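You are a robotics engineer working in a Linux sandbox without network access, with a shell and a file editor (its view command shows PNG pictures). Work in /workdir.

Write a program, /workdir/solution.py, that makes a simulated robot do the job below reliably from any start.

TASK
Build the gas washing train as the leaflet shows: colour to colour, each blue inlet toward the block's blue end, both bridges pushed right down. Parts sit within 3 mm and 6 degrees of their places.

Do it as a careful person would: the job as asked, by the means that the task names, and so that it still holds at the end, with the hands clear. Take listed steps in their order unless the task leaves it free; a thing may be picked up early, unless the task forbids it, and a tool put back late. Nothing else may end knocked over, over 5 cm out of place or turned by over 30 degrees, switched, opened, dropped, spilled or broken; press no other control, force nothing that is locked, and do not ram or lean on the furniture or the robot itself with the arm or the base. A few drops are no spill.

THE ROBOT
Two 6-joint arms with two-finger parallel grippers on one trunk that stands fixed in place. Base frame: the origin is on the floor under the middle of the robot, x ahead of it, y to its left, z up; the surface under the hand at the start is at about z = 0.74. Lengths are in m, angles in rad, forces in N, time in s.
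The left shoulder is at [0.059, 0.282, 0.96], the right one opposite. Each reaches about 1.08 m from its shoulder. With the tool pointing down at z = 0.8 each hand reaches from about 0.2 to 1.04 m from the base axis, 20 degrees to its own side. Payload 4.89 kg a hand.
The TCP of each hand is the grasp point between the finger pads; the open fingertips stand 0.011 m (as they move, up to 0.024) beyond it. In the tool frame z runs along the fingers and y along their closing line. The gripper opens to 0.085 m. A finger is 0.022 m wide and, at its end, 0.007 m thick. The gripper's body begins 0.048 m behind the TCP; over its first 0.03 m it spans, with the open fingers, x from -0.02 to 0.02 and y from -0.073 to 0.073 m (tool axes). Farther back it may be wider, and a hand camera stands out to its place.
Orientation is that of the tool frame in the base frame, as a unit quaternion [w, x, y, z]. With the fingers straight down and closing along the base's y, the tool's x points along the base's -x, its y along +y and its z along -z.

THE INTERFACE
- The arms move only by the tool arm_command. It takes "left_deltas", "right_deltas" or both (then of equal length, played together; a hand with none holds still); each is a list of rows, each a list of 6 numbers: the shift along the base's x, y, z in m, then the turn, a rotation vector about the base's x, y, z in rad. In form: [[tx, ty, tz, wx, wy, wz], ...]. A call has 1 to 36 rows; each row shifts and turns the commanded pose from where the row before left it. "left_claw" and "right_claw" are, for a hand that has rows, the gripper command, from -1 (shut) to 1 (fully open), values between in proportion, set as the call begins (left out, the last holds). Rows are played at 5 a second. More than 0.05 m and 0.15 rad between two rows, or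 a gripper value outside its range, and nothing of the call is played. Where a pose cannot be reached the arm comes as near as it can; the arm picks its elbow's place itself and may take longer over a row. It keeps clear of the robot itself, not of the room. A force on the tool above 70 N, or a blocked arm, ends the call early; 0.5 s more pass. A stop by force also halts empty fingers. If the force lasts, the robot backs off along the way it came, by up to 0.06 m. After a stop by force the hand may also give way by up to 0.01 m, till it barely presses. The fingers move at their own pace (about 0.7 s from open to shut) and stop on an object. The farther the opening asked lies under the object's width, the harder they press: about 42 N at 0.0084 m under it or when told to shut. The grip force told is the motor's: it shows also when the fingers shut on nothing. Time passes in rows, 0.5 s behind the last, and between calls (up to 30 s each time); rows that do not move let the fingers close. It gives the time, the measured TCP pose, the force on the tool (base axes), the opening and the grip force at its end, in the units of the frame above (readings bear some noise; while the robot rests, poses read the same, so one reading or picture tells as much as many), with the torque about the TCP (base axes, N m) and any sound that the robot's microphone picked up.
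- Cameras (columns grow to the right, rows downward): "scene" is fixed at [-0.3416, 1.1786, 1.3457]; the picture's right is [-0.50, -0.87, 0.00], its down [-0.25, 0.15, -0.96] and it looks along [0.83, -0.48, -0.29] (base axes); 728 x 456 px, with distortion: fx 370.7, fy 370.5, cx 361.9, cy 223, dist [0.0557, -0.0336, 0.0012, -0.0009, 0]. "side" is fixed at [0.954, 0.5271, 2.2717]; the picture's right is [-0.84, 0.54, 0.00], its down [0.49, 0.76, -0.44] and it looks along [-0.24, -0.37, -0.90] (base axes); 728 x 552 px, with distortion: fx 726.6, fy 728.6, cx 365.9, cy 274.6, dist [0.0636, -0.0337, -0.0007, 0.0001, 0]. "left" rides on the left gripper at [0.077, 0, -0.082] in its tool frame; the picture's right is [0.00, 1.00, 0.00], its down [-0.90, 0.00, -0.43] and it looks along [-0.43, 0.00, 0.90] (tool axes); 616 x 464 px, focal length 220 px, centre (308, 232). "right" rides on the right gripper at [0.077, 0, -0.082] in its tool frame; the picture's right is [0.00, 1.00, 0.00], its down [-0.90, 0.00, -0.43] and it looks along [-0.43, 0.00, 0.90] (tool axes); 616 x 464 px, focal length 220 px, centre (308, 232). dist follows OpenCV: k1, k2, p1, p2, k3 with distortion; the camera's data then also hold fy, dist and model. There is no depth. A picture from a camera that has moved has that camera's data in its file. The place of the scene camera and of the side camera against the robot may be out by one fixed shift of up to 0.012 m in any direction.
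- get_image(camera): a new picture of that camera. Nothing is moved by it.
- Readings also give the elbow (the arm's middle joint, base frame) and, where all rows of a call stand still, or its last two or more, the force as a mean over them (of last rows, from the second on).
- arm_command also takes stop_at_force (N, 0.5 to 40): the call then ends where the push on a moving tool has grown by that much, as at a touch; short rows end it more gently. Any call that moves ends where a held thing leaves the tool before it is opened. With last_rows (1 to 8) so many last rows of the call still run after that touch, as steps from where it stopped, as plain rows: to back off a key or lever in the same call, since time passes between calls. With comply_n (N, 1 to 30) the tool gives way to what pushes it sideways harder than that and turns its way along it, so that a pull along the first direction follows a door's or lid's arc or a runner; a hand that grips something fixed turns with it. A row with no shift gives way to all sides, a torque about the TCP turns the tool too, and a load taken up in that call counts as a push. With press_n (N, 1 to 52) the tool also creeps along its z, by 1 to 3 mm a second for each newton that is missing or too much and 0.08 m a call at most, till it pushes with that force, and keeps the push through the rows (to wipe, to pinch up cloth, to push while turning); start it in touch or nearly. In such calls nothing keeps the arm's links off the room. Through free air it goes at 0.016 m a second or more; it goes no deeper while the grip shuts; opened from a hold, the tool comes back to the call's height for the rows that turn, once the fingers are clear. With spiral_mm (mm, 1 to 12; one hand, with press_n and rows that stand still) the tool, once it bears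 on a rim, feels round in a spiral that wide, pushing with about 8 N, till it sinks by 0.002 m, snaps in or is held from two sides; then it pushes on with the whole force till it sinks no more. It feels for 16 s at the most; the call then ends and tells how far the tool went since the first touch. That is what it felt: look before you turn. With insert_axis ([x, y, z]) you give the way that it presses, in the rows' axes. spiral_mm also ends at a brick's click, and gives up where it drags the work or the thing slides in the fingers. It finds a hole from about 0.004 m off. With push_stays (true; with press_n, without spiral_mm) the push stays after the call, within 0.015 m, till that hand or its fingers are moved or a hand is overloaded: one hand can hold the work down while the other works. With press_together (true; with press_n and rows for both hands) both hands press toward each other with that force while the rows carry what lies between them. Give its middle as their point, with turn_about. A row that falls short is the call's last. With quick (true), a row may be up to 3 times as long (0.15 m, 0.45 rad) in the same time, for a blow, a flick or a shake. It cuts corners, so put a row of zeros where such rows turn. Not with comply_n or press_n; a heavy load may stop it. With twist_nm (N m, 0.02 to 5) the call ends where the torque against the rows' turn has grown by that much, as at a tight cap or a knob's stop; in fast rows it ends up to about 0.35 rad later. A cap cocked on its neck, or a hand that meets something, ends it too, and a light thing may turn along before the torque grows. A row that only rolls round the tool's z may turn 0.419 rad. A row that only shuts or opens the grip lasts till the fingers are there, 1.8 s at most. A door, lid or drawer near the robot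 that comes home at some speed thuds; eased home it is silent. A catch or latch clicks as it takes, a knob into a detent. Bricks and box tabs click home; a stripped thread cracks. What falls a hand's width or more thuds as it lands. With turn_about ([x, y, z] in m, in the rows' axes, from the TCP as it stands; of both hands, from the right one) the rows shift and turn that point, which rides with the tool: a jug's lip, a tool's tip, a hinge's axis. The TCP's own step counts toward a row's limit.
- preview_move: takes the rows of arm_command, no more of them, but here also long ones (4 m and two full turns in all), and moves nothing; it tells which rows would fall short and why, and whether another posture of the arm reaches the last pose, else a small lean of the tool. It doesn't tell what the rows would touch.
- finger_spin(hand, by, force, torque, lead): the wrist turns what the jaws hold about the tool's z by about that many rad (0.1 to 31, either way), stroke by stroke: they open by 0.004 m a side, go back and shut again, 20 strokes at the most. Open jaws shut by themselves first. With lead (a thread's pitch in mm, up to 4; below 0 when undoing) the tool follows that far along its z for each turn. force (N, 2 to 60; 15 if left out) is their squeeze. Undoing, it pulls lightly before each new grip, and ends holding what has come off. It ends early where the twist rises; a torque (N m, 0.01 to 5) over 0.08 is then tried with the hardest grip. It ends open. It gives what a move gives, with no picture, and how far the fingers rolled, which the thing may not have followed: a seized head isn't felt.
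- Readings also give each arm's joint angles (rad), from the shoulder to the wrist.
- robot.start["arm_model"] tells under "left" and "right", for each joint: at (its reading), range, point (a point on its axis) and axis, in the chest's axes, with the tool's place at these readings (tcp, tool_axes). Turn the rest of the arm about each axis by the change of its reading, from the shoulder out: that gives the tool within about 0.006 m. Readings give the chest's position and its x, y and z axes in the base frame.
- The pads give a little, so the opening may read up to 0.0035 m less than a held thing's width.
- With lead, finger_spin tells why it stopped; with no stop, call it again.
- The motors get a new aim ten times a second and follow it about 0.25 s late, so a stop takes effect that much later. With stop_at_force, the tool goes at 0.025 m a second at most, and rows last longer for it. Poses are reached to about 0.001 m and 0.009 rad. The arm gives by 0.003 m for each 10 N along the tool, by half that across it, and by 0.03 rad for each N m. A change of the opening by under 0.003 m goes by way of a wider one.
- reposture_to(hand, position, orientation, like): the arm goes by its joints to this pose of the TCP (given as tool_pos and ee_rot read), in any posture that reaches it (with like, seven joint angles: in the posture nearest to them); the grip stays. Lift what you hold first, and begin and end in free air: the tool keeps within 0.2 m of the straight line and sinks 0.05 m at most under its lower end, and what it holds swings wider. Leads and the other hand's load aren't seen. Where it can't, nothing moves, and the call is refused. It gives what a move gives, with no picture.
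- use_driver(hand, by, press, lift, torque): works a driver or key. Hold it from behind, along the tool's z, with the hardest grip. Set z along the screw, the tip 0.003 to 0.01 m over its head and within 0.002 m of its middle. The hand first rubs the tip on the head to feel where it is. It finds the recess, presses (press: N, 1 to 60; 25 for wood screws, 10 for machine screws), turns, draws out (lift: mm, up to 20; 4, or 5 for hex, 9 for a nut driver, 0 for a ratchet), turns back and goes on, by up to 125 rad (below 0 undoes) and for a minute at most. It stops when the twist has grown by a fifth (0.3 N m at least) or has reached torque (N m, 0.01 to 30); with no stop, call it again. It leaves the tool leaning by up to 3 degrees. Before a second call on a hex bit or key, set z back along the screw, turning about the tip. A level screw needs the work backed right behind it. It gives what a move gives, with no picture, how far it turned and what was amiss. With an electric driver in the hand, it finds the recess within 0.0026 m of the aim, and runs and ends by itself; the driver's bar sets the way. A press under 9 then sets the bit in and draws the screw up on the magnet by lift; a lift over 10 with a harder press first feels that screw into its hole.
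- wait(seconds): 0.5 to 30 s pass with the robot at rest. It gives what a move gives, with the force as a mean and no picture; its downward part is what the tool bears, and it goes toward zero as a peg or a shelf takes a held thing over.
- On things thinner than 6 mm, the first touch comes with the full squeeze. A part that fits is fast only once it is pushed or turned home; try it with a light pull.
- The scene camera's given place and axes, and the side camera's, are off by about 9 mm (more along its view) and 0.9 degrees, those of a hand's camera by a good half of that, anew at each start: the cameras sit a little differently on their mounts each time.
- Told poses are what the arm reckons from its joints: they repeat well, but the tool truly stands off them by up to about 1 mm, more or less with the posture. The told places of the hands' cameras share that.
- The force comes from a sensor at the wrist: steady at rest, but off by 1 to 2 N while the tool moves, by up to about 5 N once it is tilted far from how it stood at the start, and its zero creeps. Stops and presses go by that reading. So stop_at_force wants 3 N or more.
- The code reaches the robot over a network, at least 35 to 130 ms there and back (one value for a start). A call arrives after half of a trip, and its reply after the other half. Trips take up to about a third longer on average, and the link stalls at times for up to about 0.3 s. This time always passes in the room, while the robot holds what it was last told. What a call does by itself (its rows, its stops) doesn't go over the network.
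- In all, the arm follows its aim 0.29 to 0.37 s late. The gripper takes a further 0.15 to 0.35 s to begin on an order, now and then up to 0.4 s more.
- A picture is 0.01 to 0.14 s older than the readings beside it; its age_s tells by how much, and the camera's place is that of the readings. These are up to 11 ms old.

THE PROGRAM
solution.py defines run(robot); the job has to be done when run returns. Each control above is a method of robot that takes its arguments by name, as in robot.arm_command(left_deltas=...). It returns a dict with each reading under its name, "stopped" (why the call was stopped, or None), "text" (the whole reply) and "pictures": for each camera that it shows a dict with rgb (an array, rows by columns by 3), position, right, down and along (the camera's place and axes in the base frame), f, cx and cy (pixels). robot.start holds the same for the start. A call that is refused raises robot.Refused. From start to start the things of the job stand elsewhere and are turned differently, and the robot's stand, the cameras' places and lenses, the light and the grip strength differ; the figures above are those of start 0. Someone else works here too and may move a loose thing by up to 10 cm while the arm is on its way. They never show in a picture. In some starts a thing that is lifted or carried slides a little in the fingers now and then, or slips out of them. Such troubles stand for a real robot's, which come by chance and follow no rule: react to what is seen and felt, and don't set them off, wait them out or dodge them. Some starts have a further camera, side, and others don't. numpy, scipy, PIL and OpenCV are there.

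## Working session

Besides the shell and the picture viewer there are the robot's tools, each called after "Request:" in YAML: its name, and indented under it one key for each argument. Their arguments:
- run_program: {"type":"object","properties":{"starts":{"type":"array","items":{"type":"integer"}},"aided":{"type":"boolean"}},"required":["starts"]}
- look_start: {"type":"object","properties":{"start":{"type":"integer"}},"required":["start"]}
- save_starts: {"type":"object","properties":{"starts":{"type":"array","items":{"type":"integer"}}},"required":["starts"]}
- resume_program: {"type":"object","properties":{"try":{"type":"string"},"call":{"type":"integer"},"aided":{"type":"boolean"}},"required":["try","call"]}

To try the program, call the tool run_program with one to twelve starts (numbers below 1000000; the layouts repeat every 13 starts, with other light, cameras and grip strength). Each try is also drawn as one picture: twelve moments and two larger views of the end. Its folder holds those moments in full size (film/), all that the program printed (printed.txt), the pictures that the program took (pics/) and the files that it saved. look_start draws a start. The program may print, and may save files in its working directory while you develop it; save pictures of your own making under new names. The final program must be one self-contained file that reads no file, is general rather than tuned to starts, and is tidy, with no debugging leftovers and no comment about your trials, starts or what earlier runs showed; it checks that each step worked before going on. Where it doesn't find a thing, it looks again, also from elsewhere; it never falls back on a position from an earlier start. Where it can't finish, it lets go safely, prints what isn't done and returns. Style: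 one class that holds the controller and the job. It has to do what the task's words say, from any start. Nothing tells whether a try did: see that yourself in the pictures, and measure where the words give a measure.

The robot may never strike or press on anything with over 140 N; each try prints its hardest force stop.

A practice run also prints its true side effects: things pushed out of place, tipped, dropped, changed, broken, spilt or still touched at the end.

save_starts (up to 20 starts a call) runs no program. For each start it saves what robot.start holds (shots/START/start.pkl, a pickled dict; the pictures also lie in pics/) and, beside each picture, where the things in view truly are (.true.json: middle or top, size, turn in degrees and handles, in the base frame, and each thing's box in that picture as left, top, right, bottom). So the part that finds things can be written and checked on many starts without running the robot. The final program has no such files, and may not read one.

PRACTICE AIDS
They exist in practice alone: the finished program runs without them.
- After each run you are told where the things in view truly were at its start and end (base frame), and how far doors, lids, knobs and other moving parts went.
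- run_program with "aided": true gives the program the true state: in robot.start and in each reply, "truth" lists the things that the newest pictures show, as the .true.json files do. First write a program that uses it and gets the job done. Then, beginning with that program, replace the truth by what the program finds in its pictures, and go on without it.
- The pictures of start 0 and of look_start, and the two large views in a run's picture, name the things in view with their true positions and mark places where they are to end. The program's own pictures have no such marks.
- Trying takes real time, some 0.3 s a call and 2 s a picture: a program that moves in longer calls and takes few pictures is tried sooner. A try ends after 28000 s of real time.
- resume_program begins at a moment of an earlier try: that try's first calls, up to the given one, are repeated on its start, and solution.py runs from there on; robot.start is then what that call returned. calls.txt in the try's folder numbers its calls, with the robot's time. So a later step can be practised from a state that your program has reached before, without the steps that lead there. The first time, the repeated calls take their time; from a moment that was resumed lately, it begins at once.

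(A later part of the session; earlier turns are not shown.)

```bash
cd /workdir; cat dev/space.py; cat dev/devrun.py dev/mock.py dev/build.py dev/n.sh
```

```text
from search import *

OPEN = 0.0852


def beads(start, end, count, radius, xs=(0,)):
    """Spheres along a line in the tool's y-z plane, in millimetres."""
    return [(x, y, z, radius) for y, z in np.linspace(start, end, count) for x in xs]


GRIPPER_BODY = np.array(beads((0, -120), (0, -210), 5, 41) + beads((-6, -99), (6, -99), 2, 23, (82,))
                        + beads((0, -110), (0, -110), 1, 17, (52,)) + beads((-6, -102), (6, -102), 2, 21, (-37,))) * MM
FINGER_SPAN = np.array(beads((-46, 0), (46, 0), 2, 22) + beads((-55, -45), (55, -45), 3, 28)) * MM


def finger_spheres(width):
    """One finger's linkage and its mirror image: x, y, z and radius in the tool frame."""
    half, tip = width / 2 / MM, finger_reach(width) / MM
    knuckle = np.array([55, -63]) + np.array([7, -24]) * width / OPEN
    joint, heel = (half + 7.5, tip - 44.5), (half + 25.5, tip - 51)
    finger = (beads((half, tip), (half + 7.5, tip), 2, 0, np.linspace(-11, 11, 5))
              + beads((half + 3.75, tip - 3.75), (half + 3.75, tip - 33.75), 7, 3.75, np.linspace(-7.3, 7.3, 4))
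              + beads((half + 7, tip - 13), (half + 7, tip - 38), 4, 6.5, (-1.5, 1.5))
              + beads((13.2, -77.5), joint, 7, 6.5, (-13, -4.5, 4.5, 13))
              + beads(knuckle, heel, 5, 6.5, (-7, 7)) + beads(joint, heel, 3, 6.5, (-7, 7))
              + beads((30, -84), knuckle, 4, 7, (-6.5, 6.5)))
    finger = np.array(finger) * MM
    return np.vstack([finger, finger * (1, -1, 1, 1)])


@functools.lru_cache(64)
def gripper_spheres(width):
    palm = beads((-13, -61), (13, -61), 3, 11, (-9, 9)) + beads((-27, -84), (27, -84), 4, 16, (-8, 8))
    return np.vstack([finger_spheres(width), np.array(palm) * MM, GRIPPER_BODY])


def placed(poses, spheres):
    """Spheres given in a moving frame, at each of its poses."""
    centres = spheres[:, :3] @ np.swapaxes(poses[:, :3, :3], 1, 2) + poses[:, None, :3, 3]
    return np.dstack([centres, np.broadcast_to(spheres[:, 3], centres.shape[:2])])


def link_spheres(skeleton):
    """Spheres of shoulder and upper arm (8), forearm (8) and wrist (4)."""
    links = ((0, 1, 8, 0.062), (2, 3, 8, 0.052), (4, 5, 4, 0.05))
    centres = np.concatenate([np.linspace(skeleton[:, a], skeleton[:, b], count, axis=1)
                              for a, b, count, _ in links], axis=1)
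    radii = np.concatenate([[radius] * count for _, _, count, radius in links])
    return np.dstack([centres, np.broadcast_to(radii, centres.shape[:2])])


def gaps_between(first, second):
    distances = np.linalg.norm(first[:, :, None, :3] - second[:, None, :, :3], axis=3)
    return (distances - first[:, :, None, 3] - second[:, None, :, 3]).min((1, 2))


def obstacles_of(parts, skip=()):
    """For each part its bounding box, and the bounding planes of its pieces."""
    obstacles = []
    for part in parts:
        bodies = [body for body in part.solids if not any(body is other for other in skip)]
        corners = apply(part.pose, np.vstack([body.points for body in bodies]))
        obstacles.append(Record(low=corners.min(0)[:, None], high=corners.max(0)[:, None],
                                pieces=[(body.bounds @ invert(part.pose)).astype(np.float32) for body in bodies]))
    return obstacles


def piece_gaps(spheres, obstacles, far=0.03):
    """For each piece of the obstacles and each set of spheres, the least gap between them, up to far."""
    columns = np.ascontiguousarray(spheres.reshape(-1, 4).T, np.float32)
    lows, highs = columns[:3] - (columns[3] + far), columns[:3] + (columns[3] + far)
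    rows = [np.full(len(spheres), far)]
    for obstacle in obstacles:
        near = np.flatnonzero(np.all((lows < obstacle.high) & (highs > obstacle.low), axis=0))
        sets, starts = np.unique(near // spheres.shape[1], return_index=True)
        chosen = columns[:, near]
        for planes in obstacle.pieces:
            rows.append(rows[0].copy())
            if len(near):
                gaps = (planes[:, :3] @ chosen[:3] + planes[:, 3:]).max(0) - chosen[3]
                rows[-1][sets] = np.minimum(np.minimum.reduceat(gaps, starts), far)
    return np.array(rows)


def clearance(spheres, obstacles, floor=-np.inf, far=0.03):
    """For each set of spheres, the least gap to the obstacles and the floor, up to far."""
    return np.minimum(piece_gaps(spheres, obstacles, far).min(0), (spheres[..., 2] - spheres[..., 3]).min(1) - floor)


def step_between(start, end):
    """Shift and rotation vector, in base axes, from one pose to another."""
    rotation = end[..., :3, :3] @ np.swapaxes(start[..., :3, :3], -1, -2)
    return np.concatenate([end[..., :3, 3] - start[..., :3, 3], Rotation.from_matrix(rotation).as_rotvec()], -1)


def straight(start, end, stride):
    step = step_between(start, end)
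    count = int(np.ceil(max(np.linalg.norm(step[:3]) / stride, np.linalg.norm(step[3:]) / (3 * stride), 1)))
    return np.array([frame(turn(step[3:] * share) @ start[:3, :3], start[:3, 3] + step[:3] * share)
                     for share in np.linspace(0, 1, count + 1)])


def sweep(arm, start, end, stride):
    """Tool poses along a straight line in joint space."""
    poses = arm_shape(arm, np.linspace(start, end, 9))[0]
    steps = step_between(poses[:-1], poses[1:])
    longest = max(np.linalg.norm(steps[:, :3], axis=1).max(), np.linalg.norm(steps[:, 3:], axis=1).max() / 3.2)
    return arm_shape(arm, np.linspace(start, end, int(8 * longest / stride) + 2))[0]


def tool_down(yaw, pitch=0.0):
    return turn(Z * yaw) @ np.diag([-1.0, 1.0, -1.0]) @ turn(Y * pitch)


def share_seen(part, poses, width):
    """For each gripping pose, how much of the part's coloured pieces the hand's camera sees beside the fingers."""
    fingers = placed(invert(CAMERA_MOUNT)[None], finger_spheres(width))[0]
    sizes = np.cos((fingers[:, 3] + 3 * MM) / np.linalg.norm(fingers[:, :3], axis=1))
    spots = np.vstack([body.points[::9] for body in part.solids if body.tone] or [ring(12) * 0.0208 + part.anchor])
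    sights = unit(placed(invert(poses @ CAMERA_MOUNT), np.pad(spots, ((0, 0), (0, 1))))[..., :3])
    return np.array([np.mean((sight @ unit(fingers[:, :3]).T < sizes).all(1) & (sight[:, 2] > 0.7)) for sight in sights])


def handle(part, held, width, azimuths, options, fits=True, axes=np.eye(3)):
    """Ways to grip a round piece of a part, as tool poses in the part's frame.

    An option is a tilt from the piece's axis, the place (x, z) of the grip, how far the fingertips
    reach past it, how far the pads stand aside, and a cost. Grips that foul the part are left out."""
    poses, frames, costs = [], [], []
    for (tilt, x, z, depth, aside, cost), azimuth, side in itertools.product(options, azimuths, (0, np.pi)):
        grip = frame(axes @ turn(Z * np.radians(azimuth)), (x * MM, 0, z * MM))
        reach = (aside * MM, 0, depth * MM - finger_reach(width))
        poses.append(grip @ frame(turn(Y * np.radians(tilt + 180))) @ upright(reach, side))
        frames.append(grip)
        costs.append(cost + (part.kind == "bridge") * 0.6 * lean_of(poses[-1]))
    poses = np.array(poses)
    rest = obstacles_of([moved(part, np.eye(4))], [part.solids[index] for index in held])
    gaps = clearance(placed(poses, gripper_spheres(width)), rest)
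    for back in (0, 0.015, 0.03, 0.05):
        gaps = np.minimum(gaps, clearance(placed(poses @ shift(-Z * back), gripper_spheres(width + 8 * MM)), rest))
    keep = gaps > 1.2 * MM
    seen = share_seen(part, poses[keep], width)
    costs = np.array(costs)[keep] + 0.5 * ramp(gaps[keep], 4 * MM, 0) + ramp(seen, 0.5, 0)
    return Record(width=width, poses=poses[keep], frames=np.array(frames)[keep], costs=costs, fits=fits & (seen > 0.25))


def handles_of(part):
    """A part's grips; those without .fits only serve to stand it up or to move it aside."""
    around = np.arange(0, 360, 10)
    if part.kind == "bottle":
        options = [(tilt, 0, z, 9, 0, cost) for tilt in (0, 12, 24, 36, 48, 60, 90) for z, cost in ((60, 0), (66, 0.1))]
        return [handle(part, (0,), 0.0416, around[::2], options)]
    if part.kind == "head":
        options = [(0, 0, 8, 5.5, 0, 0), (12, 0, 9.5, 5, 0, 0.1)]
        options += [(tilt, 0, 9, 5.5, 0, 0.1) for tilt in (24, 35, 45)] + [(55, 0, 10, 5.5, 0, 0.1)]
        options += [(tilt, 0, 11.5, 6, 0, 0.1) for tilt in (65, 75, 90)]
        options += [(tilt, 0, 8, 6, 0, 0.4) for tilt in (55, 65, 75, 90, 105, 120)]
        around, cap = np.arange(0, 360, 15), handle(part, (0,), 0.0336, around, options)
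        outlet = [(tilt, NIPPLE_X, 43, 6, 0, 1.2) for tilt in (0, 25, 45, 65, 90, 115)]
        inlet = [(tilt, -NIPPLE_X, z, 6, 0, 1.3) for tilt, z in ((0, 44), (25, 46), (45, 48), (65, 48), (90, 48))]
        plug = [(tilt, 0, -14, 5, 0, 0.6) for tilt in (90, 110, 130, 150)]
        tube = [(tilt, 0, z, 4.5, 0, 1.2 - z / 80) for tilt in (45, 65, 90, 115, 135)
                for z in range(-35, 5 - DIP_TUBE[part.colour], -16)]
        return [cap, handle(part, (2, 9), 0.0077, around, outlet), handle(part, (3,), 0.0077, around, inlet),
                handle(part, (1,), 0.0243, around, plug, False), handle(part, (5,), 0.0064, around, tube, False)]
    bow = [(90 + lean, 0, 41, 7, 0, abs(lean) / 40) for lean in (0, 12, -12, 24, -24, 45, -45)]
    sleeve = [(tilt, x, 12, 5, 0, 0.8) for tilt in (15, 30, 45, 60, 75, 90) for x in (-SLEEVE_X, SLEEVE_X)]
    both = [(tilt, 0, 11, 4.5, 0, 0.6) for tilt in (0, 15, 30, 45, 60, 75, 90)]
    both += [(tilt, 0, 11.5, 0, aside, 0.7) for tilt in (45, 60) for aside in (-3, 3)]
    return [handle(part, (4,), 0.009, np.arange(-60, 61, 10), bow, axes=turn(Y * -np.pi / 2)),
            handle(part, (0, 1), 0.0571, (90, 270), both), handle(part, (0, 1), 0.0151, around[::2], sleeve)]


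def tightness(gaps):
    """The cost of passing things at these gaps."""
    return np.where(gaps > 1 * MM, 2 * ramp(gaps, 9 * MM, 0) ** 2, np.inf)


def lean_of(poses):
    return np.arccos(np.clip(-poses[..., 2, 2], -1, 1))


def near_pose(pose, seat):
    """Whether a part has found its way into a place, though it may not sit right yet."""
    if pose is None or seat is None:
        return False
    offset = invert(seat) @ pose
    return np.hypot(*offset[:2, 3]) < 5 * MM and abs(offset[2, 3]) < 14 * MM and tilt_of(offset) < 0.2
# development wrapper: logging around the real class
import sys,pickle,time,traceback
import numpy as np
from main import *
import main
main.PATIENCE=4
np.set_printoptions(precision=1,suppress=True,linewidth=200)
def fmt(w):
    if isinstance(w,Record) and hasattr(w,'solids'):
        if w.pose is None: return f'<{w.name} none>'
        R=w.pose[:3,:3]
        return '<%s %s yaw %.1f tilt %.1f sup %.2f/%d>'%(w.name,np.round(w.pose[:3,3]*1000,1),np.degrees(yaw_of(w.pose)),np.degrees(np.arccos(np.clip(R[2,2],-1,1))),w.support,w.samples)
    if isinstance(w,(float,np.floating)): return '%.4g'%w
    return str(w)
class Dev(GasTrain):
    def __init__(s,robot):
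        s.log=[]; s.t0=time.time(); s.calls=0; s.out=sys.stdout if type(robot).__name__=='Mock' else open('notes.txt','w')
        super().__init__(robot)
    def note(s,*w): print('[%d p%d t%.0f]'%(s.calls,len(s.log)-1,s.reading['time_s']),*map(fmt,w),flush=True,file=s.out)
    def view_of(s,hand,picture):
        v=super().view_of(hand,picture); v.index=len(s.log)
        s.log.append(dict(hand=hand,picture=picture,reading={k:v for k,v in s.reading.items() if k not in('pictures','arm_model')},calibrated=hand in s.calibrated,
            held=s.held and dict(vars(s.held),part=[p is s.held.part for p in s.everything()].index(True)),
            poses=[None if p.pose is None else p.pose.copy() for p in s.everything()]))
        return v
    def everything(s): return [s.block,s.rack,s.leaflet]+s.loose if hasattr(s,'loose') else []
    def picture(s):
        s.calls+=1; return super().picture()
    def follow(s,poses,width=None,**o):
        s.calls+=(len(poses)+35)//36
        ok=super().follow(poses,width,**o); r=s.reading; h=s.hand
        extra=[l[:90] for l in r['text'].split('\n') if not l.startswith(('left','right','chest','time','stopped'))]
        if not ok or extra or width==0: s.note('  move',len(poses),o.get('stop_at_force'),r[h+'_tool_pos'],'F',r[h+'_ft_force'],'w',r[h+'_width'],(r['stopped'] or '').replace('(right hand): the force on the tool changed by as much as was asked','F').split('; the commanded')[0],extra or '')
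        return ok
    def save(s):
        pickle.dump(dict(log=s.log,trims=s.trims,table=s.table,start={k:v for k,v in s.robot.start.items() if k!='truth'},poses=[p.pose for p in s.everything()]),open('log.pkl','wb'))
        print('real time %.0f s, cpu %.0f s'%(time.time()-s.t0,time.process_time()))
def develop(robot,job=None):
    j=Dev(robot)
    try: (job or Dev.work)(j)
    except Exception as e:
        j.note(traceback.format_exc()); print('EXC',repr(e))
    j.save()
import sys,pickle; sys.path.insert(0,'/workdir/dev')
from devrun import *
class Mock:
    def __init__(s,start):
        s.start=pickle.load(open(f'/workdir/shots/{start}/start.pkl','rb')); s.r=dict(s.start)
    def arm_command(s,**k):
        for h in HANDS:
            if h+'_deltas' in k:
                w,x,y,z=s.r[h+'_ee_rot']; R=Rotation.from_quat([x,y,z,w]); p=np.array(s.r[h+'_tool_pos'])
                for row in k[h+'_deltas']:
                    assert np.linalg.norm(row[:3])<.05 and np.linalg.norm(row[3:])<.15,row
                    p=p+row[:3]; R=Rotation.from_rotvec(row[3:])*R
                x,y,z,w=R.as_quat(); s.r=dict(s.r); s.r[h+'_ee_rot']=[w,x,y,z]; s.r[h+'_tool_pos']=list(p)
                s.r['time_s']+=len(k[h+'_deltas'])*.2+.5
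                if h+'_claw' in k: s.r[h+'_width']=(k[h+'_claw']+1)/2*OPEN
        s.r['stopped']=None; s.r['text']='time'; return s.r
    def get_image(s,camera): return {'pictures':s.start['pictures']}
def replay(run,upto=None):
    """controller with the logged views of a run"""
    D=pickle.load(open(f'/workdir/runs/{run}/log.pkl','rb'))
    m=Mock.__new__(Mock); m.start=D['start']; m.r=dict(D['start']); j=Dev(m); j.D=D
    for h in HANDS: j.trims[h][:]=D['trims'][h]
    j.table=D['table']; j.all=list(j.views)
    for e in D['log'][2:upto]:
        j.reading=m.r=e['reading']; j.hand=e['hand']; j.calibrated.add(e['hand']); j.all.append(j.view_of(e['hand'],e['picture']))
    j.views=j.all[-16:]
    for p,q in zip(j.everything(),D['poses'] if upto is None or upto>=len(D['log']) else D['log'][upto]['poses']): p.pose=q
    return j
CENTRE={'bottle':52.5,'bridge':23,'red head':3.5,'yellow head':-16.5,'green head':-16.5}
def against(part,pose,T):
    """distance (mm) from the nearest true thing of that name, tilt difference"""
    c=apply(pose,[0,0,CENTRE.get(part.name,CENTRE.get(part.kind))*MM])
    C=[t for t in T if t['name'].split()[-1]==part.kind and (part.colour or 'glass') in t['name'] and 'wash' not in t['name']]
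    t=min(C,key=lambda t:np.linalg.norm(c-t['centre']))
    return 1000*np.linalg.norm(c-t['centre']),np.degrees(np.arccos(np.clip(pose[2,2],-1,1)))-t['tilt']
def centre_error(part,pose,T):
    c=apply(pose,[0,0,CENTRE.get(part.name,CENTRE.get(part.kind))*MM])
    C=[t for t in T if t['name'].split()[-1]==part.kind and (part.colour or 'glass') in t['name'] and 'wash' not in t['name']]
    if not C: return None
    t=min(C,key=lambda t:np.linalg.norm(c-t['centre']))
    return 1000*(c-t['centre']),t
def moments(run):
    """yields (index, entry, controller set to that moment, view)"""
    j=replay(run,2)
    for i,e in enumerate(j.D['log']):
        if i<2: continue
        j.reading=j.robot.r=e['reading']; j.hand=e['hand']; j.calibrated.add(e['hand'])
        for p,q in zip(j.everything(),e['poses']): p.pose=q
        j.held=e['held'] and Record(**{**e['held'],'part':j.everything()[e['held']['part']]})
        j.robot.get_image=lambda camera,e=e:{'pictures':{camera:e['picture']}}
        j.log=[]
        yield i,e,j
"""dev/build.py [dev]: writes solution.py, either the single-file program or a frozen copy with logging."""
import ast,re,sys
names=['core','kin','parts','search','space','main']
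src={n:open(f'/workdir/dev/{n}.py').read() for n in names}
head='''"""Builds the gas washing train: bottles into the block, heads onto the bottles, bridges onto the heads.

Every thing is a small model of convex pieces. Its pose is found by fitting the model's outline to pictures of
the hand cameras; grips and ways are chosen against the same models, and each step is measured afterwards.
"""
import functools
import itertools
from types import SimpleNamespace as Record

import cv2
import numpy as np
from scipy import ndimage
from scipy.spatial import ConvexHull
from scipy.spatial.transform import Rotation
'''
titles={'core':'Poses, shapes and edge fitting','kin':'Arm kinematics','parts':'Models of the things','search':'Searching pictures','space':'Gripper shape, clearance and grips','main':'The robot and the job'}
body=''
for n in names:
    t=re.sub(r'^(import|from) .*\n','',src[n],flags=re.M).strip('\n')
    body+=f'\n\n# {titles[n]}\n\n'+('\n' if t.startswith(('def ','class ')) else '')+t+'\n'
text=head+body
if 'dev' in sys.argv:
    d=re.sub(r'^(from main import \*|import main)\n','',open('/workdir/dev/devrun.py').read(),flags=re.M).replace('main.PATIENCE','PATIENCE')
    text+='\n'+d+'\ndef run(robot): develop(robot)\n'
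else:
    lines=text.split('\n'); drop=set()
    for node in ast.walk(ast.parse(text)):
        if isinstance(node,ast.Expr) and isinstance(node.value,ast.Call) and getattr(node.value.func,'attr','')=='note': drop|=set(range(node.lineno-1,node.end_lineno))
        if isinstance(node,ast.FunctionDef) and node.name=='note': drop|=set(range(node.lineno-1,node.end_lineno+1))
    text='\n'.join(l for i,l in enumerate(lines) if i not in drop)
compile(text,'solution.py','exec')
open('/workdir/solution.py','w').write(text); print(len(text.split('\n')),'lines; longest',max(map(len,text.split('\n'))))
#!/bin/bash
# n.sh run from to [extra exclusions]
grep -v "   host\|   block\|  move${4:+\\|$4}" /workdir/runs/$1/notes.txt | awk -v a=$2 -v b=$3 '{n=substr($1,2)+0} n>=a&&n<=b' | sed 's/  */ /g; s/ tilt / t/; s/ yaw / y/; s/ sup / s/' | cut -c1-150
```

```bash
cd /workdir; sed -n 1,450p dev/main.py
```

```text
from scipy.spatial import ConvexHull
from space import *

HANDS = ("left", "right")


class GasTrain:
    """The controller and the job. A step that fails raises RuntimeError; the job then looks again and goes on."""

    def __init__(self, robot):
        self.robot, self.reading = robot, robot.start
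        chest = np.array(robot.start["chest position"])
        self.arms = {hand: arm_of(robot.start["arm_model"][hand], chest) for hand in HANDS}
        self.trims = {hand: np.eye(4) for hand in HANDS}
        self.gains = {hand: [] for hand in HANDS}
        self.calibrated = set()
        self.hand = "right"
        self.table = TABLE
        self.held = None
        self.views = [self.view_of(hand, robot.start["pictures"][hand]) for hand in HANDS]
        self.room_points = [point for hand in HANDS for point in
                            (self.shoulder(hand), self.tool(hand)[:3, 3], self.parked(hand)[:3, 3])]
        self.block, self.rack, self.leaflet = block_model(), rack_model(), leaflet_model()
        self.bottles = [bottle_model(colour) for colour in COLOURS]
        self.heads = [head_model(colour) for colour in COLOURS]
        self.bridges = [bridge_model(), bridge_model()]
        self.loose = self.bottles + self.heads + self.bridges
        for part in self.loose:
            part.handles, part.failed, part.adjusted, part.doubted = handles_of(part), [], 0, False
        self.barred = {hand: np.zeros((0, 6)) for hand in HANDS}
        self.table_points = []
        self.chance = np.random.default_rng(0)

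    def note(self, *words):
        pass

    # Readings and pictures

    def tool(self, hand=None):
        hand = hand or self.hand
        w, x, y, z = self.reading[f"{hand}_ee_rot"]
        return frame(Rotation.from_quat([x, y, z, w]).as_matrix(), self.reading[f"{hand}_tool_pos"])

    def shoulder(self, hand=None):
        arm = self.arms[hand or self.hand]
        return arm.base * arm.mirror

    def width(self, hand=None):
        return float(np.clip(self.reading[f"{hand or self.hand}_width"], 0, OPEN))

    def view_of(self, hand, picture):
        self.gains[hand].append(white_gains(picture["rgb"]))
        view = new_view(picture, self.trims[hand], np.median(self.gains[hand][:10], axis=0))
        fingers = placed(self.tool(hand)[None], finger_spheres(self.width(hand)))[0]
        mask_out(view, fingers, 1 * MM if hand in self.calibrated else 7 * MM)
        return view

    def picture(self):
        view = self.view_of(self.hand, self.robot.get_image(camera=self.hand)["pictures"][self.hand])
        view.tool = view.told @ invert(CAMERA_MOUNT)
        if self.held:
            self.held.part.pose = view.tool @ self.held.grip
        self.views = self.views[-15:] + [view]
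        return view

    def known(self, *but):
        parts = [self.block, self.rack, self.leaflet] + self.loose
        return [part for part in parts if part.pose is not None and not any(part is other for other in but)]

    def holds(self, part):
        return self.held is not None and self.held.part is part

    # Room to move

    def parked(self, hand):
        return frame(tool_down(0), self.shoulder(hand) + (0.3, 0, 0.2))

    def free(self, poses, hand=None):
        """Which tool poses the arm can take, clear of the robot itself and above the known part of the room."""
        hand = hand or self.hand
        arm, other = self.arms[hand], HANDS[hand == "left"]
        joints = joints_for(arm, poses)
        good = np.all((joints > arm.limits[:, 0] + 0.04) & (joints < arm.limits[:, 1] - 0.04), axis=1)
        good &= (joints[:, 2] > 0.25) & (np.abs(joints[:, 4] - np.pi / 2) < 1.3)
        good &= np.abs(joints[:, None] - self.barred[hand]).max(2).min(1, initial=1) > 0.1
        good &= (np.hypot(*(poses[:, :2, 3] - self.shoulder(hand)[:2]).T) > 0.2) | (poses[:, 2, 3] < arm.base[2] + 0.02)
        poses, skeleton = poses[good], arm_shape(arm, joints[good])[1]
        links, body, fingers = link_spheres(skeleton), placed(poses, GRIPPER_BODY), placed(poses, FINGER_SPAN)
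        column = np.array([[np.r_[self.shoulder(hand) - Z * drop, 0.075] for drop in (0, 0.06, 0.12, 0.18)]])
        waiting = (self.tool(other) if hand == self.hand else self.parked(other))[None]
        neighbour = np.hstack([link_spheres(arm_shape(self.arms[other], joints_for(self.arms[other], waiting))[1]),
                               placed(waiting, np.vstack([GRIPPER_BODY, FINGER_SPAN]))])
        own = np.min([gaps_between(np.hstack([body, fingers, links[:, 15:]]), links[:, :8]) - 0.04,
                      gaps_between(np.hstack([body, fingers]), column) - 0.04,
                      gaps_between(body[:, 5:], links[:, 8:16]) - 0.015,
                      gaps_between(np.hstack([body[:, 4:], fingers, links[:, 10:]]), neighbour[:, 10:]) - 0.03], axis=0)
        walls = ConvexHull(np.array(self.room_points + [part.pose[:3, 3] for part in self.known()])[:, :2]).equations
        beyond = (skeleton[:, [3, 5], :2] @ walls[:, :2].T + walls[:, 2]).max(2)
        good[good] = (own > 0) & np.all(beyond < (0.2, 0.1), axis=1)
        return good

    def gaps(self, poses, obstacles, width, hand=None):
        """The least gap between the arm, with its gripper, and the obstacles or the table at each pose."""
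        arm = self.arms[hand or self.hand]
        links = link_spheres(arm_shape(arm, joints_for(arm, poses))[1])
        return clearance(np.hstack([placed(poses, gripper_spheres(width)), links[:, 8:]]), obstacles, self.table)

    def route(self, start, goal, width, load=None, hand=None):
        """The lowest way from one tool pose to another that clears everything, or None."""
        hand = hand or self.hand
        arm = self.arms[hand]
        obstacles = obstacles_of(self.known(load.part if load else None))
        carried = np.vstack([FINGER_SPAN, GRIPPER_BODY] + (list(placed(load.grip[None], load.part.skin[::5])) if load else []))

        def raised(pose, height, inward):
            toward = unit((arm.base * arm.mirror - pose[:3, 3]) * (1, 1, 0))
            return shift(Z * max(height - pose[2, 3], 0) + toward * inward) @ pose

        low = min(start[2, 3], goal[2, 3])
        for rise, inward in itertools.product((0, 0.05, 0.1, 0.15, 0.21, 0.28, 0.36), (0, 0.05, 0.12, -0.08)):
            stops = [start, raised(start, low + rise, inward), raised(goal, low + rise, inward), goal]
            joints = joints_for(arm, np.array(stops if rise else [start, goal]))
            if not np.isfinite(joints).all():
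                continue
            legs = [sweep(arm, a, b, 0.012) for a, b in zip(joints, joints[1:])]
            poses = np.vstack(legs)
            run = np.r_[0, np.cumsum(np.linalg.norm(step_between(poses[:-1], poses[1:]) * STEP_SCALE, axis=1))]
            bottoms = placed(poses, carried) @ (0, 0, 1, -1) - self.table
            aside = np.min([np.hypot(*(poses - end)[:, :2, 3].T) for end in (start, goal)], axis=0)
            if np.any(bottoms.min(1) < np.minimum(aside - 0.04, CARRY_HEIGHT)) or not self.free(poses, hand)[run > 0.03].all():
                continue
            gaps = self.gaps(poses, obstacles, width, hand)
            if load:
                gaps = np.minimum(gaps, clearance(placed(poses @ load.grip, load.part.skin), obstacles, self.table))
            if rise:
                run = np.clip(run, run[len(legs[0]) * 2 // 3], run[-len(legs[2]) * 2 // 3]) + 0.3 * run
            wanted = np.minimum(gaps[0] + 0.08 * (run - run[0]), gaps[-1] + 0.08 * (run[-1] - run))
            wanted = np.minimum(wanted - 2 * MM, 0.02)
            if np.all(gaps >= wanted):
                legs = [sweep(arm, a, b, 0.036) for a, b in zip(joints, joints[1:]) if np.abs(a - b).max() > 1e-6]
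                return np.vstack([start[None]] + legs)
        return None

    # Moves

    def follow(self, poses, width=None, **options):
        """Plays the steps between the poses; tells whether the move ran to its end."""
        rows = step_between(poses[:-1], poses[1:]).tolist() + [[0.0] * 6]
        if width is not None:
            options[f"{self.hand}_claw"] = float(np.clip(2 * width / OPEN - 1, -1, 1))
        for first in range(0, len(rows), 36):
            self.reading = self.robot.arm_command(**{f"{self.hand}_deltas": rows[first:first + 36]}, **options)
            if self.reading["stopped"]:
                return False
        return True

    def travel(self, goal, width=None):
        poses = self.route(self.tool(), goal, max(self.width(), width or 0), self.held)
        if poses is None:
            raise RuntimeError("no free way for the arm")
        if not self.follow(poses, width):
            raise RuntimeError("the arm was stopped on its way")
        if np.linalg.norm(step_between(self.tool(), goal) * STEP_SCALE) > 0.008:
            self.barred[self.hand] = np.vstack([self.barred[self.hand], joints_for(self.arms[self.hand], goal)])
            raise RuntimeError("the arm did not arrive")

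    def park(self):
        self.travel(self.parked(self.hand))

    def use(self, hand):
        """Makes this the working hand; the other one waits beside its shoulder."""
        if hand != self.hand:
            self.park()
            self.hand = hand
        if hand not in self.calibrated:
            self.calibrate()

    # Looking

    def viewpoint(self, target, rotation, distance):
        camera = rotation @ CAMERA_MOUNT[:3, :3]
        return frame(camera, target - camera[:, 2] * distance) @ invert(CAMERA_MOUNT)

    def circle(self, target, pitches):
        """Pictures of a place from several sides, from above everything that may stand on the table."""
        views = []
        outward = target - self.shoulder()
        yaws = np.arctan2(outward[1], outward[0]) + np.linspace(-2.2, 2.2, len(pitches))
        joints = joints_for(self.arms[self.hand], self.tool())
        poses = []
        for yaw, pitch in zip(yaws, pitches):
            options = np.array([self.viewpoint(target, tool_down(yaw, pitch + extra), 0.3) for extra in (0, 0.15, -0.15, 0.3)])
            along = options[:, :3, :3] @ CAMERA_MOUNT[:3, 2]
            options[:, :3, 3] += along * ((self.table + SURVEY_HEIGHT - options[:, 2, 3]) / along[:, 2])[:, None]
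            poses += list(options[self.free(options)][:1])
        rolls = joints_for(self.arms[self.hand], np.array(poses).reshape(-1, 4, 4))[:, 5]
        if len(poses) and abs(rolls[-1] - joints[5]) < abs(rolls[0] - joints[5]):
            poses.reverse()
        for pose in poses:
            if self.route(self.tool(), pose, self.width() if self.held else OPEN, self.held) is None:
                continue
            self.travel(pose, None if self.held else OPEN)
            views.append(self.picture())
            if self.held:
                mask_out(views[-1], placed(self.held.part.pose[None], self.held.part.skin)[0], 5 * MM)
        return views

    def close_ups(self, part, count=2):
        """Pictures of a part from nearby, from different sides."""
        target, arm = apply(part.pose, part.anchor), self.arms[self.hand]
        options = itertools.product(np.radians(np.arange(0, 360, 20)), (-0.15, 0.1, 0.35), (0.19, 0.235, 0.29))
        poses = np.array([self.viewpoint(target, tool_down(yaw, pitch), distance) for yaw, pitch, distance in options])
        poses = poses[self.free(poses) & (poses[:, 2, 3] > self.table + 0.145)]
        poses = poses[self.gaps(poses, obstacles_of(self.known()), self.width()) > 0.025]
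        eyes = (poses @ CAMERA_MOUNT)[:, :3, 3]
        spots = apply(part.pose, np.vstack([sign.points for sign in part.signs if sign.weight > 0]))
        spots[:, 2] += 3 * MM
        costs = np.array([3 * hidden(eye, spots, self.known(part)).mean() + 6 * np.linalg.norm(eye - target)
                          for eye in eyes])
        sights = unit(eyes - target)
        costs += 2 * ramp(np.abs(sights @ part.pose[:3, 2]), 0.8, 1)
        costs += 1.5 * ramp(np.abs(sights @ part.pose[:3, 1]), 0.35, 0) * (part.kind == "bridge")
        views = []
        while len(views) < count and np.isfinite(costs).any():
            index = np.argmin(costs + 0.25 * np.abs(joints_for(arm, poses) - joints_for(arm, self.tool())).max(1))
            costs[index] = np.inf
            if self.route(self.tool(), poses[index], self.width()) is not None:
                self.travel(poses[index])
                views.append(self.picture())
                costs += 3 * ramp(sights @ sights[index], 0.7, 0.95)
        return views

    def find_standing(self, part, views, near, reach, slack=None):
        """Searches the views for the block, the rack or the leaflet; tells whether it is there."""
        trials = [moved(part, guess, slack) for guess in
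                  standing_guesses(part, views, np.maximum(near - reach, (0.1, -np.inf, 0)), near + reach)]
        for trial in trials:
            trial.pose[2, 3] = self.table
            refine([trial], views, self.known(part), (7, 4, 2, 1.5))
        best = max(trials, key=lambda trial: trial.support * (trial.samples > 100), default=None)
        self.note("standing", best)
        if best is None or best.samples <= 100 or best.support < part.needs:
            return False
        part.pose = upright(np.r_[best.pose[:2, 3], self.table], yaw_of(best.pose))
        return True

    def fitted(self, part, guess, views, reaches=(4, 2.5, 1.5, 1.5)):
        """The part's pose that suits the views best near a guess, with .support 0 if it cannot lie there."""
        others = self.known(part)
        stands = part.kind == "bottle" and tilt_of(guess) < 0.06
        slack = ANY_POSE if part.kind != "bottle" else (FREE, FREE, 0.3 * MM, 0, 0, 0) if stands else (FREE,) * 5 + (0,)
        trial = moved(part, upright(guess[:3, 3], 0) if stands else guess, slack)
        refine([trial], views, others, reaches)
        if part.kind == "bridge" and tilt_of(trial.pose) > 0.9:
            flipped = moved(trial, trial.pose @ frame(turn(X * np.pi), 2 * part.anchor * Z))
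            refine([flipped], views, others, reaches[1:])
            for option in (trial, flipped):
                bow = placed(option.pose[None], np.pad(part.solids[4].skin, ((0, 0), (0, 1))))
                option.support -= 0.2 * ramp(clearance(bow, obstacles_of(others), self.table)[0], 2 * MM, 10 * MM)
            trial = max(trial, flipped, key=lambda option: option.support)
        sunk = clearance(placed(trial.pose[None], part.skin), [], self.table)[0] < -4 * MM
        if sunk or trial.samples < 20 or tilt_of(trial.pose) > 2.2:
            trial.support = 0.0
        return trial

    def find_loose(self, parts, views, near, reach):
        """Searches the views round a place for these parts; those that are not there lose their pose."""
        earlier = [part.pose for part in parts]
        for part in parts:
            part.pose = None
        volume = tone_volume(views, self.known(), np.r_[near[:2] - reach, self.table + 2 * MM],
                             np.r_[near[:2] + reach, self.table + 0.175])
        for part, before in zip(parts, earlier):
            guesses = [pose for pose in [before] + self.seats(part) if pose is not None]
            if part.kind == "bottle":
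                guesses += upright_guesses(part, volume, self.table, 2)
            elif part.kind == "head":
                guesses += upright_guesses(part, volume, self.table + 0.1, 1)
                guesses += upright_guesses(part, volume, self.table + (SOCKET_FLOOR + BOTTLE_TOP) * MM, 1)
            guesses += tumbled_guesses(part, volume, self.table, 12 if part.kind == "bridge" else 3)
            trials = [self.fitted(part, guess, views) for guess in guesses]
            trials = [trial for trial in trials if trial.support > part.needs and self.apart(trial, self.known())]
            if part.kind == "bridge" and all(bridge.pose is None for bridge in self.bridges):
                trials = [trial for trial in trials if any(self.apart(trial, [other]) for other in trials)] or trials
            best = max(trials, key=lambda trial: trial.support * min(trial.samples / 150, 1) ** 0.3, default=None)
            part.pose, part.doubted = best and best.pose, False
            self.note("found", best or part)

    def apart(self, part, others):
        """Whether none of the part's coloured pieces lies inside an opaque piece of another thing."""
        spots = apply(part.pose, [body.centre for body in part.solids if body.tone == part.tone] or [part.anchor])
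        thin = [body for other in others for body in other.solids if body.clear or body.radius < 12 * MM]
        return clearance(np.pad(spots, ((0, 0), (0, 1)))[None], obstacles_of(others, thin))[0] > 3 * MM

    def calibrate(self):
        """Finds how the camera really sits on the hand, from the block seen from several sides."""
        views = self.circle(self.block.pose[:3, 3] + Z * BLOCK_TOP * MM, (0.2, -0.15, 0.2, -0.15, 0.2))
        trial, trim = moved(self.block, self.block.pose, (FREE, FREE, FREE, 0, 0, FREE)), self.trims[self.hand]
        refine([trial], views, self.known(self.block), (12, 8, 5, 3, 2, 1.5), trim)
        if abs(trial.pose[2, 3] - self.table) < 3 * MM:
            trial.pose[2, 3], trial.slack[2] = self.table, 0
        refine([trial], views, self.known(self.block), (2, 1.5, 1.5), trim)
        self.note("calibrated", trial, step_between(np.eye(4), trim), len(views))
        if trial.support < 0.75 or len(views) < 3:
            trim[:] = np.eye(4)
            raise RuntimeError("the block is not where it was seen")
        self.block.pose, self.table = trial.pose, trial.pose[2, 3]
        self.calibrated.add(self.hand)

    def find_block(self):
        """Looks for the block with both hands, if need be turning them and moving them to other places."""
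        rough = (FREE, FREE, 0.01, 0.02, 0.02, FREE)
        for yaw in (None, 0.0, -1.2, 1.2, -2.4, 2.4):
            for hand in HANDS[::-1]:
                self.hand = hand
                pose = frame(tool_down(yaw or 0), np.r_[self.tool()[:2, 3], self.table + SURVEY_HEIGHT + 0.06])
                if yaw is not None and self.route(self.tool(), pose, OPEN) is not None:
                    self.travel(pose)
                view = self.picture()
                if self.find_standing(self.block, [view], view.told[:3, 3], 0.75, rough):
                    return
        raise RuntimeError("the block is not to be seen")

    def survey(self):
        """Finds everything afresh, from above the block and the rack and, if parts are missing, from elsewhere."""
        self.views, before = [], self.block.pose
        train = [part for part in self.loose if self.entered(part) and not self.holds(part)]
        if self.hand in self.calibrated:
            self.circle(self.block.pose[:3, 3], (0.1, 0, 0.1, 0))
        if not self.views or not self.find_standing(self.block, self.views, self.block.pose[:3, 3], 0.3):
            self.calibrated.clear()
            self.find_block()
            self.views = []
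            hand = min(HANDS, key=lambda hand: np.linalg.norm(self.shoulder(hand) - self.block.pose[:3, 3]))
            self.hand = HANDS[hand == "left"]
            self.use(hand)
        for part in train:
            part.pose = self.block.pose @ invert(before) @ part.pose
        middle = self.block.pose[:3, 3]
        if self.find_standing(self.rack, self.views, middle, 0.6):
            self.circle(self.rack.pose[:3, 3] + Z * 0.03, (0, 0, 0, 0))
            self.find_standing(self.rack, self.views, self.rack.pose[:3, 3], 0.15)
            middle = (middle + self.rack.pose[:3, 3]) / 2
        self.find_standing(self.leaflet, self.views, middle, 0.8)
        sought = [part for part in self.loose if not self.holds(part) and (part.doubted or not self.entered(part))]
        last_seen = [part.pose for part in sought]
        self.find_loose(sought, self.views, middle, 0.55)
        places = [pose[:3, 3] for part, pose in zip(sought, last_seen) if part.pose is None and pose is not None]
        for place in places + list(middle + ring(4) * 0.2):
            missing = [part for part in self.loose if part.pose is None]
            if missing:
                views = self.circle(np.r_[place[:2], self.table], (0.1, 0, 0.1, 0))
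                self.find_loose(missing, views or self.views, place, 0.35)
        self.table_points += [part.pose[:3, 3] for part in self.known()]

    def align(self, views):
        """Measures the block anew in these views, and moves what stands in it along."""
        block = self.block
        trial = moved(block, block.pose, (0.5 * MM, 0.5 * MM, 0.1 * MM, 0, 0, 0.004))
        refine([trial], views, self.known(block), (3, 2, 1.5))
        self.note("   block", trial)
        if trial.samples > 50 and trial.support < 0.4:
            raise RuntimeError("the block has moved")
        change = trial.pose @ invert(block.pose)
        for part in [block] + [part for part in self.loose if self.entered(part) and not self.holds(part)]:
            part.pose = change @ part.pose

    def confirm(self, views, near, *but):
        """Makes sure that the things round a place are still where they were."""
        for part in self.known(self.leaflet, *but):
            if np.linalg.norm(part.pose[:3, 3] - near) < 0.2 and not self.entered(part):
                trial = moved(part, part.pose, (2 * MM,) * 3 + (0.02,) * 3)
                refine([trial], views, self.known(part), (3, 2, 1.5))
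                if trial.samples > (14 if part.kind == "bottle" else 50) and trial.support < 0.25:
                    self.note("moved", trial)
                    raise RuntimeError(f"the {part.name} has moved")

    def measure(self, part, views):
        """Finds a part at or near the place where it should be."""
        before = part.pose
        best = self.fitted(part, before, views, (7, 4, 2.5, 1.5, 1.5))
        self.note("measure", best)
        if best.support > part.needs + 0.1:
            part.pose = best.pose
        else:
            self.find_loose([part], views, apply(before, part.anchor), 0.14)
        if part.pose is None:
            part.pose, part.doubted = before, True
            raise RuntimeError(f"the {part.name} is not where it was")

    def inspect(self, part):
        """Measures a part from close by, and checks its neighbours."""
        views = self.close_ups(part, 1 if part.kind == "bottle" and tilt_of(part.pose) < 0.05 else 2)
        if self.entered(part):
            self.align(views)
        self.measure(part, views)
        self.confirm(views, part.pose[:3, 3], part)

    # Where the parts belong

    def seats(self, part):
        """The poses in which a part is in its place; a bridge has one for each pair of heads."""
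        if part.kind != "bridge":
            height = SOCKET_FLOOR + BOTTLE_TOP * (part.kind == "head")
            return [self.block.pose @ shift(np.array([(COLOURS.index(part.colour) - 1) * PITCH, 0, height]) * MM)]
        seats = []
        for first, second in zip(self.heads, self.heads[1:]):
            if self.entered(first) and self.entered(second):
                outlet, inlet = (apply(head.pose, np.array([x, 0, NIPPLE_TOP]) * MM)
                                 for head, x in ((first, NIPPLE_X), (second, -NIPPLE_X)))
                seats.append(upright((outlet + inlet) / 2 - Z * (NIPPLE_TOP - BRIDGE_SEAT) * MM,
                                     np.arctan2(*(inlet - outlet)[1::-1])))
        return seats

    def seat(self, part):
        """The place that a part is in or, failing that, the first one that is vacant."""
        seats = self.seats(part)
        if part.kind == "bridge":
            other = self.bridges[part is self.bridges[0]]
            seats = [seat for seat in seats if not near_pose(other.pose, seat)]
        return min(seats, key=lambda seat: not near_pose(part.pose, seat), default=None)

    def entered(self, part):
        return hasattr(part, "entries") and part.pose is not None and self.block.pose is not None and near_pose(part.pose, self.seat(part))

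    def errors(self, part):
        """How far a part is off its place: sideways, in height, in tilt and in its turn."""
        offset = invert(self.seat(part)) @ part.pose
        period = {"bottle": 1e-6, "head": 2 * np.pi, "bridge": np.pi}[part.kind]
        return np.array([np.hypot(*offset[:2, 3]), abs(offset[2, 3]), tilt_of(offset),
                         abs((yaw_of(offset) + period / 2) % period - period / 2)])

    def in_place(self, part):
        limits = np.array([2.2 * MM, 2 * MM, 0.05, 0.05]) * (1.3 if part.adjusted else 1)
        return self.entered(part) and np.all(self.errors(part) < limits)

    # Planning

    def exits(self, part):
        """Ways, as lists of shifts, by which a part comes free of what it rests on or stands in."""
        obstacles, axis = obstacles_of(self.known(part)), part.pose[:3, 2]
        resting = piece_gaps(placed(part.pose[None], part.skin), obstacles)[:, 0]
        standing = tilt_of(part.pose) < 0.3
        held = standing and resting.min() < -2.5 * MM
        ways = [[axis * 0.15]] if held else [[Z * 0.15], [unit(axis + Z) * 0.15]]
        ways += [[Z * 0.006, Z * 0.006 + out * far, Z * 0.15 + out * far] for far in (0.025, 0.06)
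                 for out in ([axis] * (not standing) + list(ring(8))) * (not held)]
        found = []
        for way in ways:
            shifts = np.vstack([np.linspace(a, b, int(np.linalg.norm(b - a) / 0.005) + 2)[1:]
```

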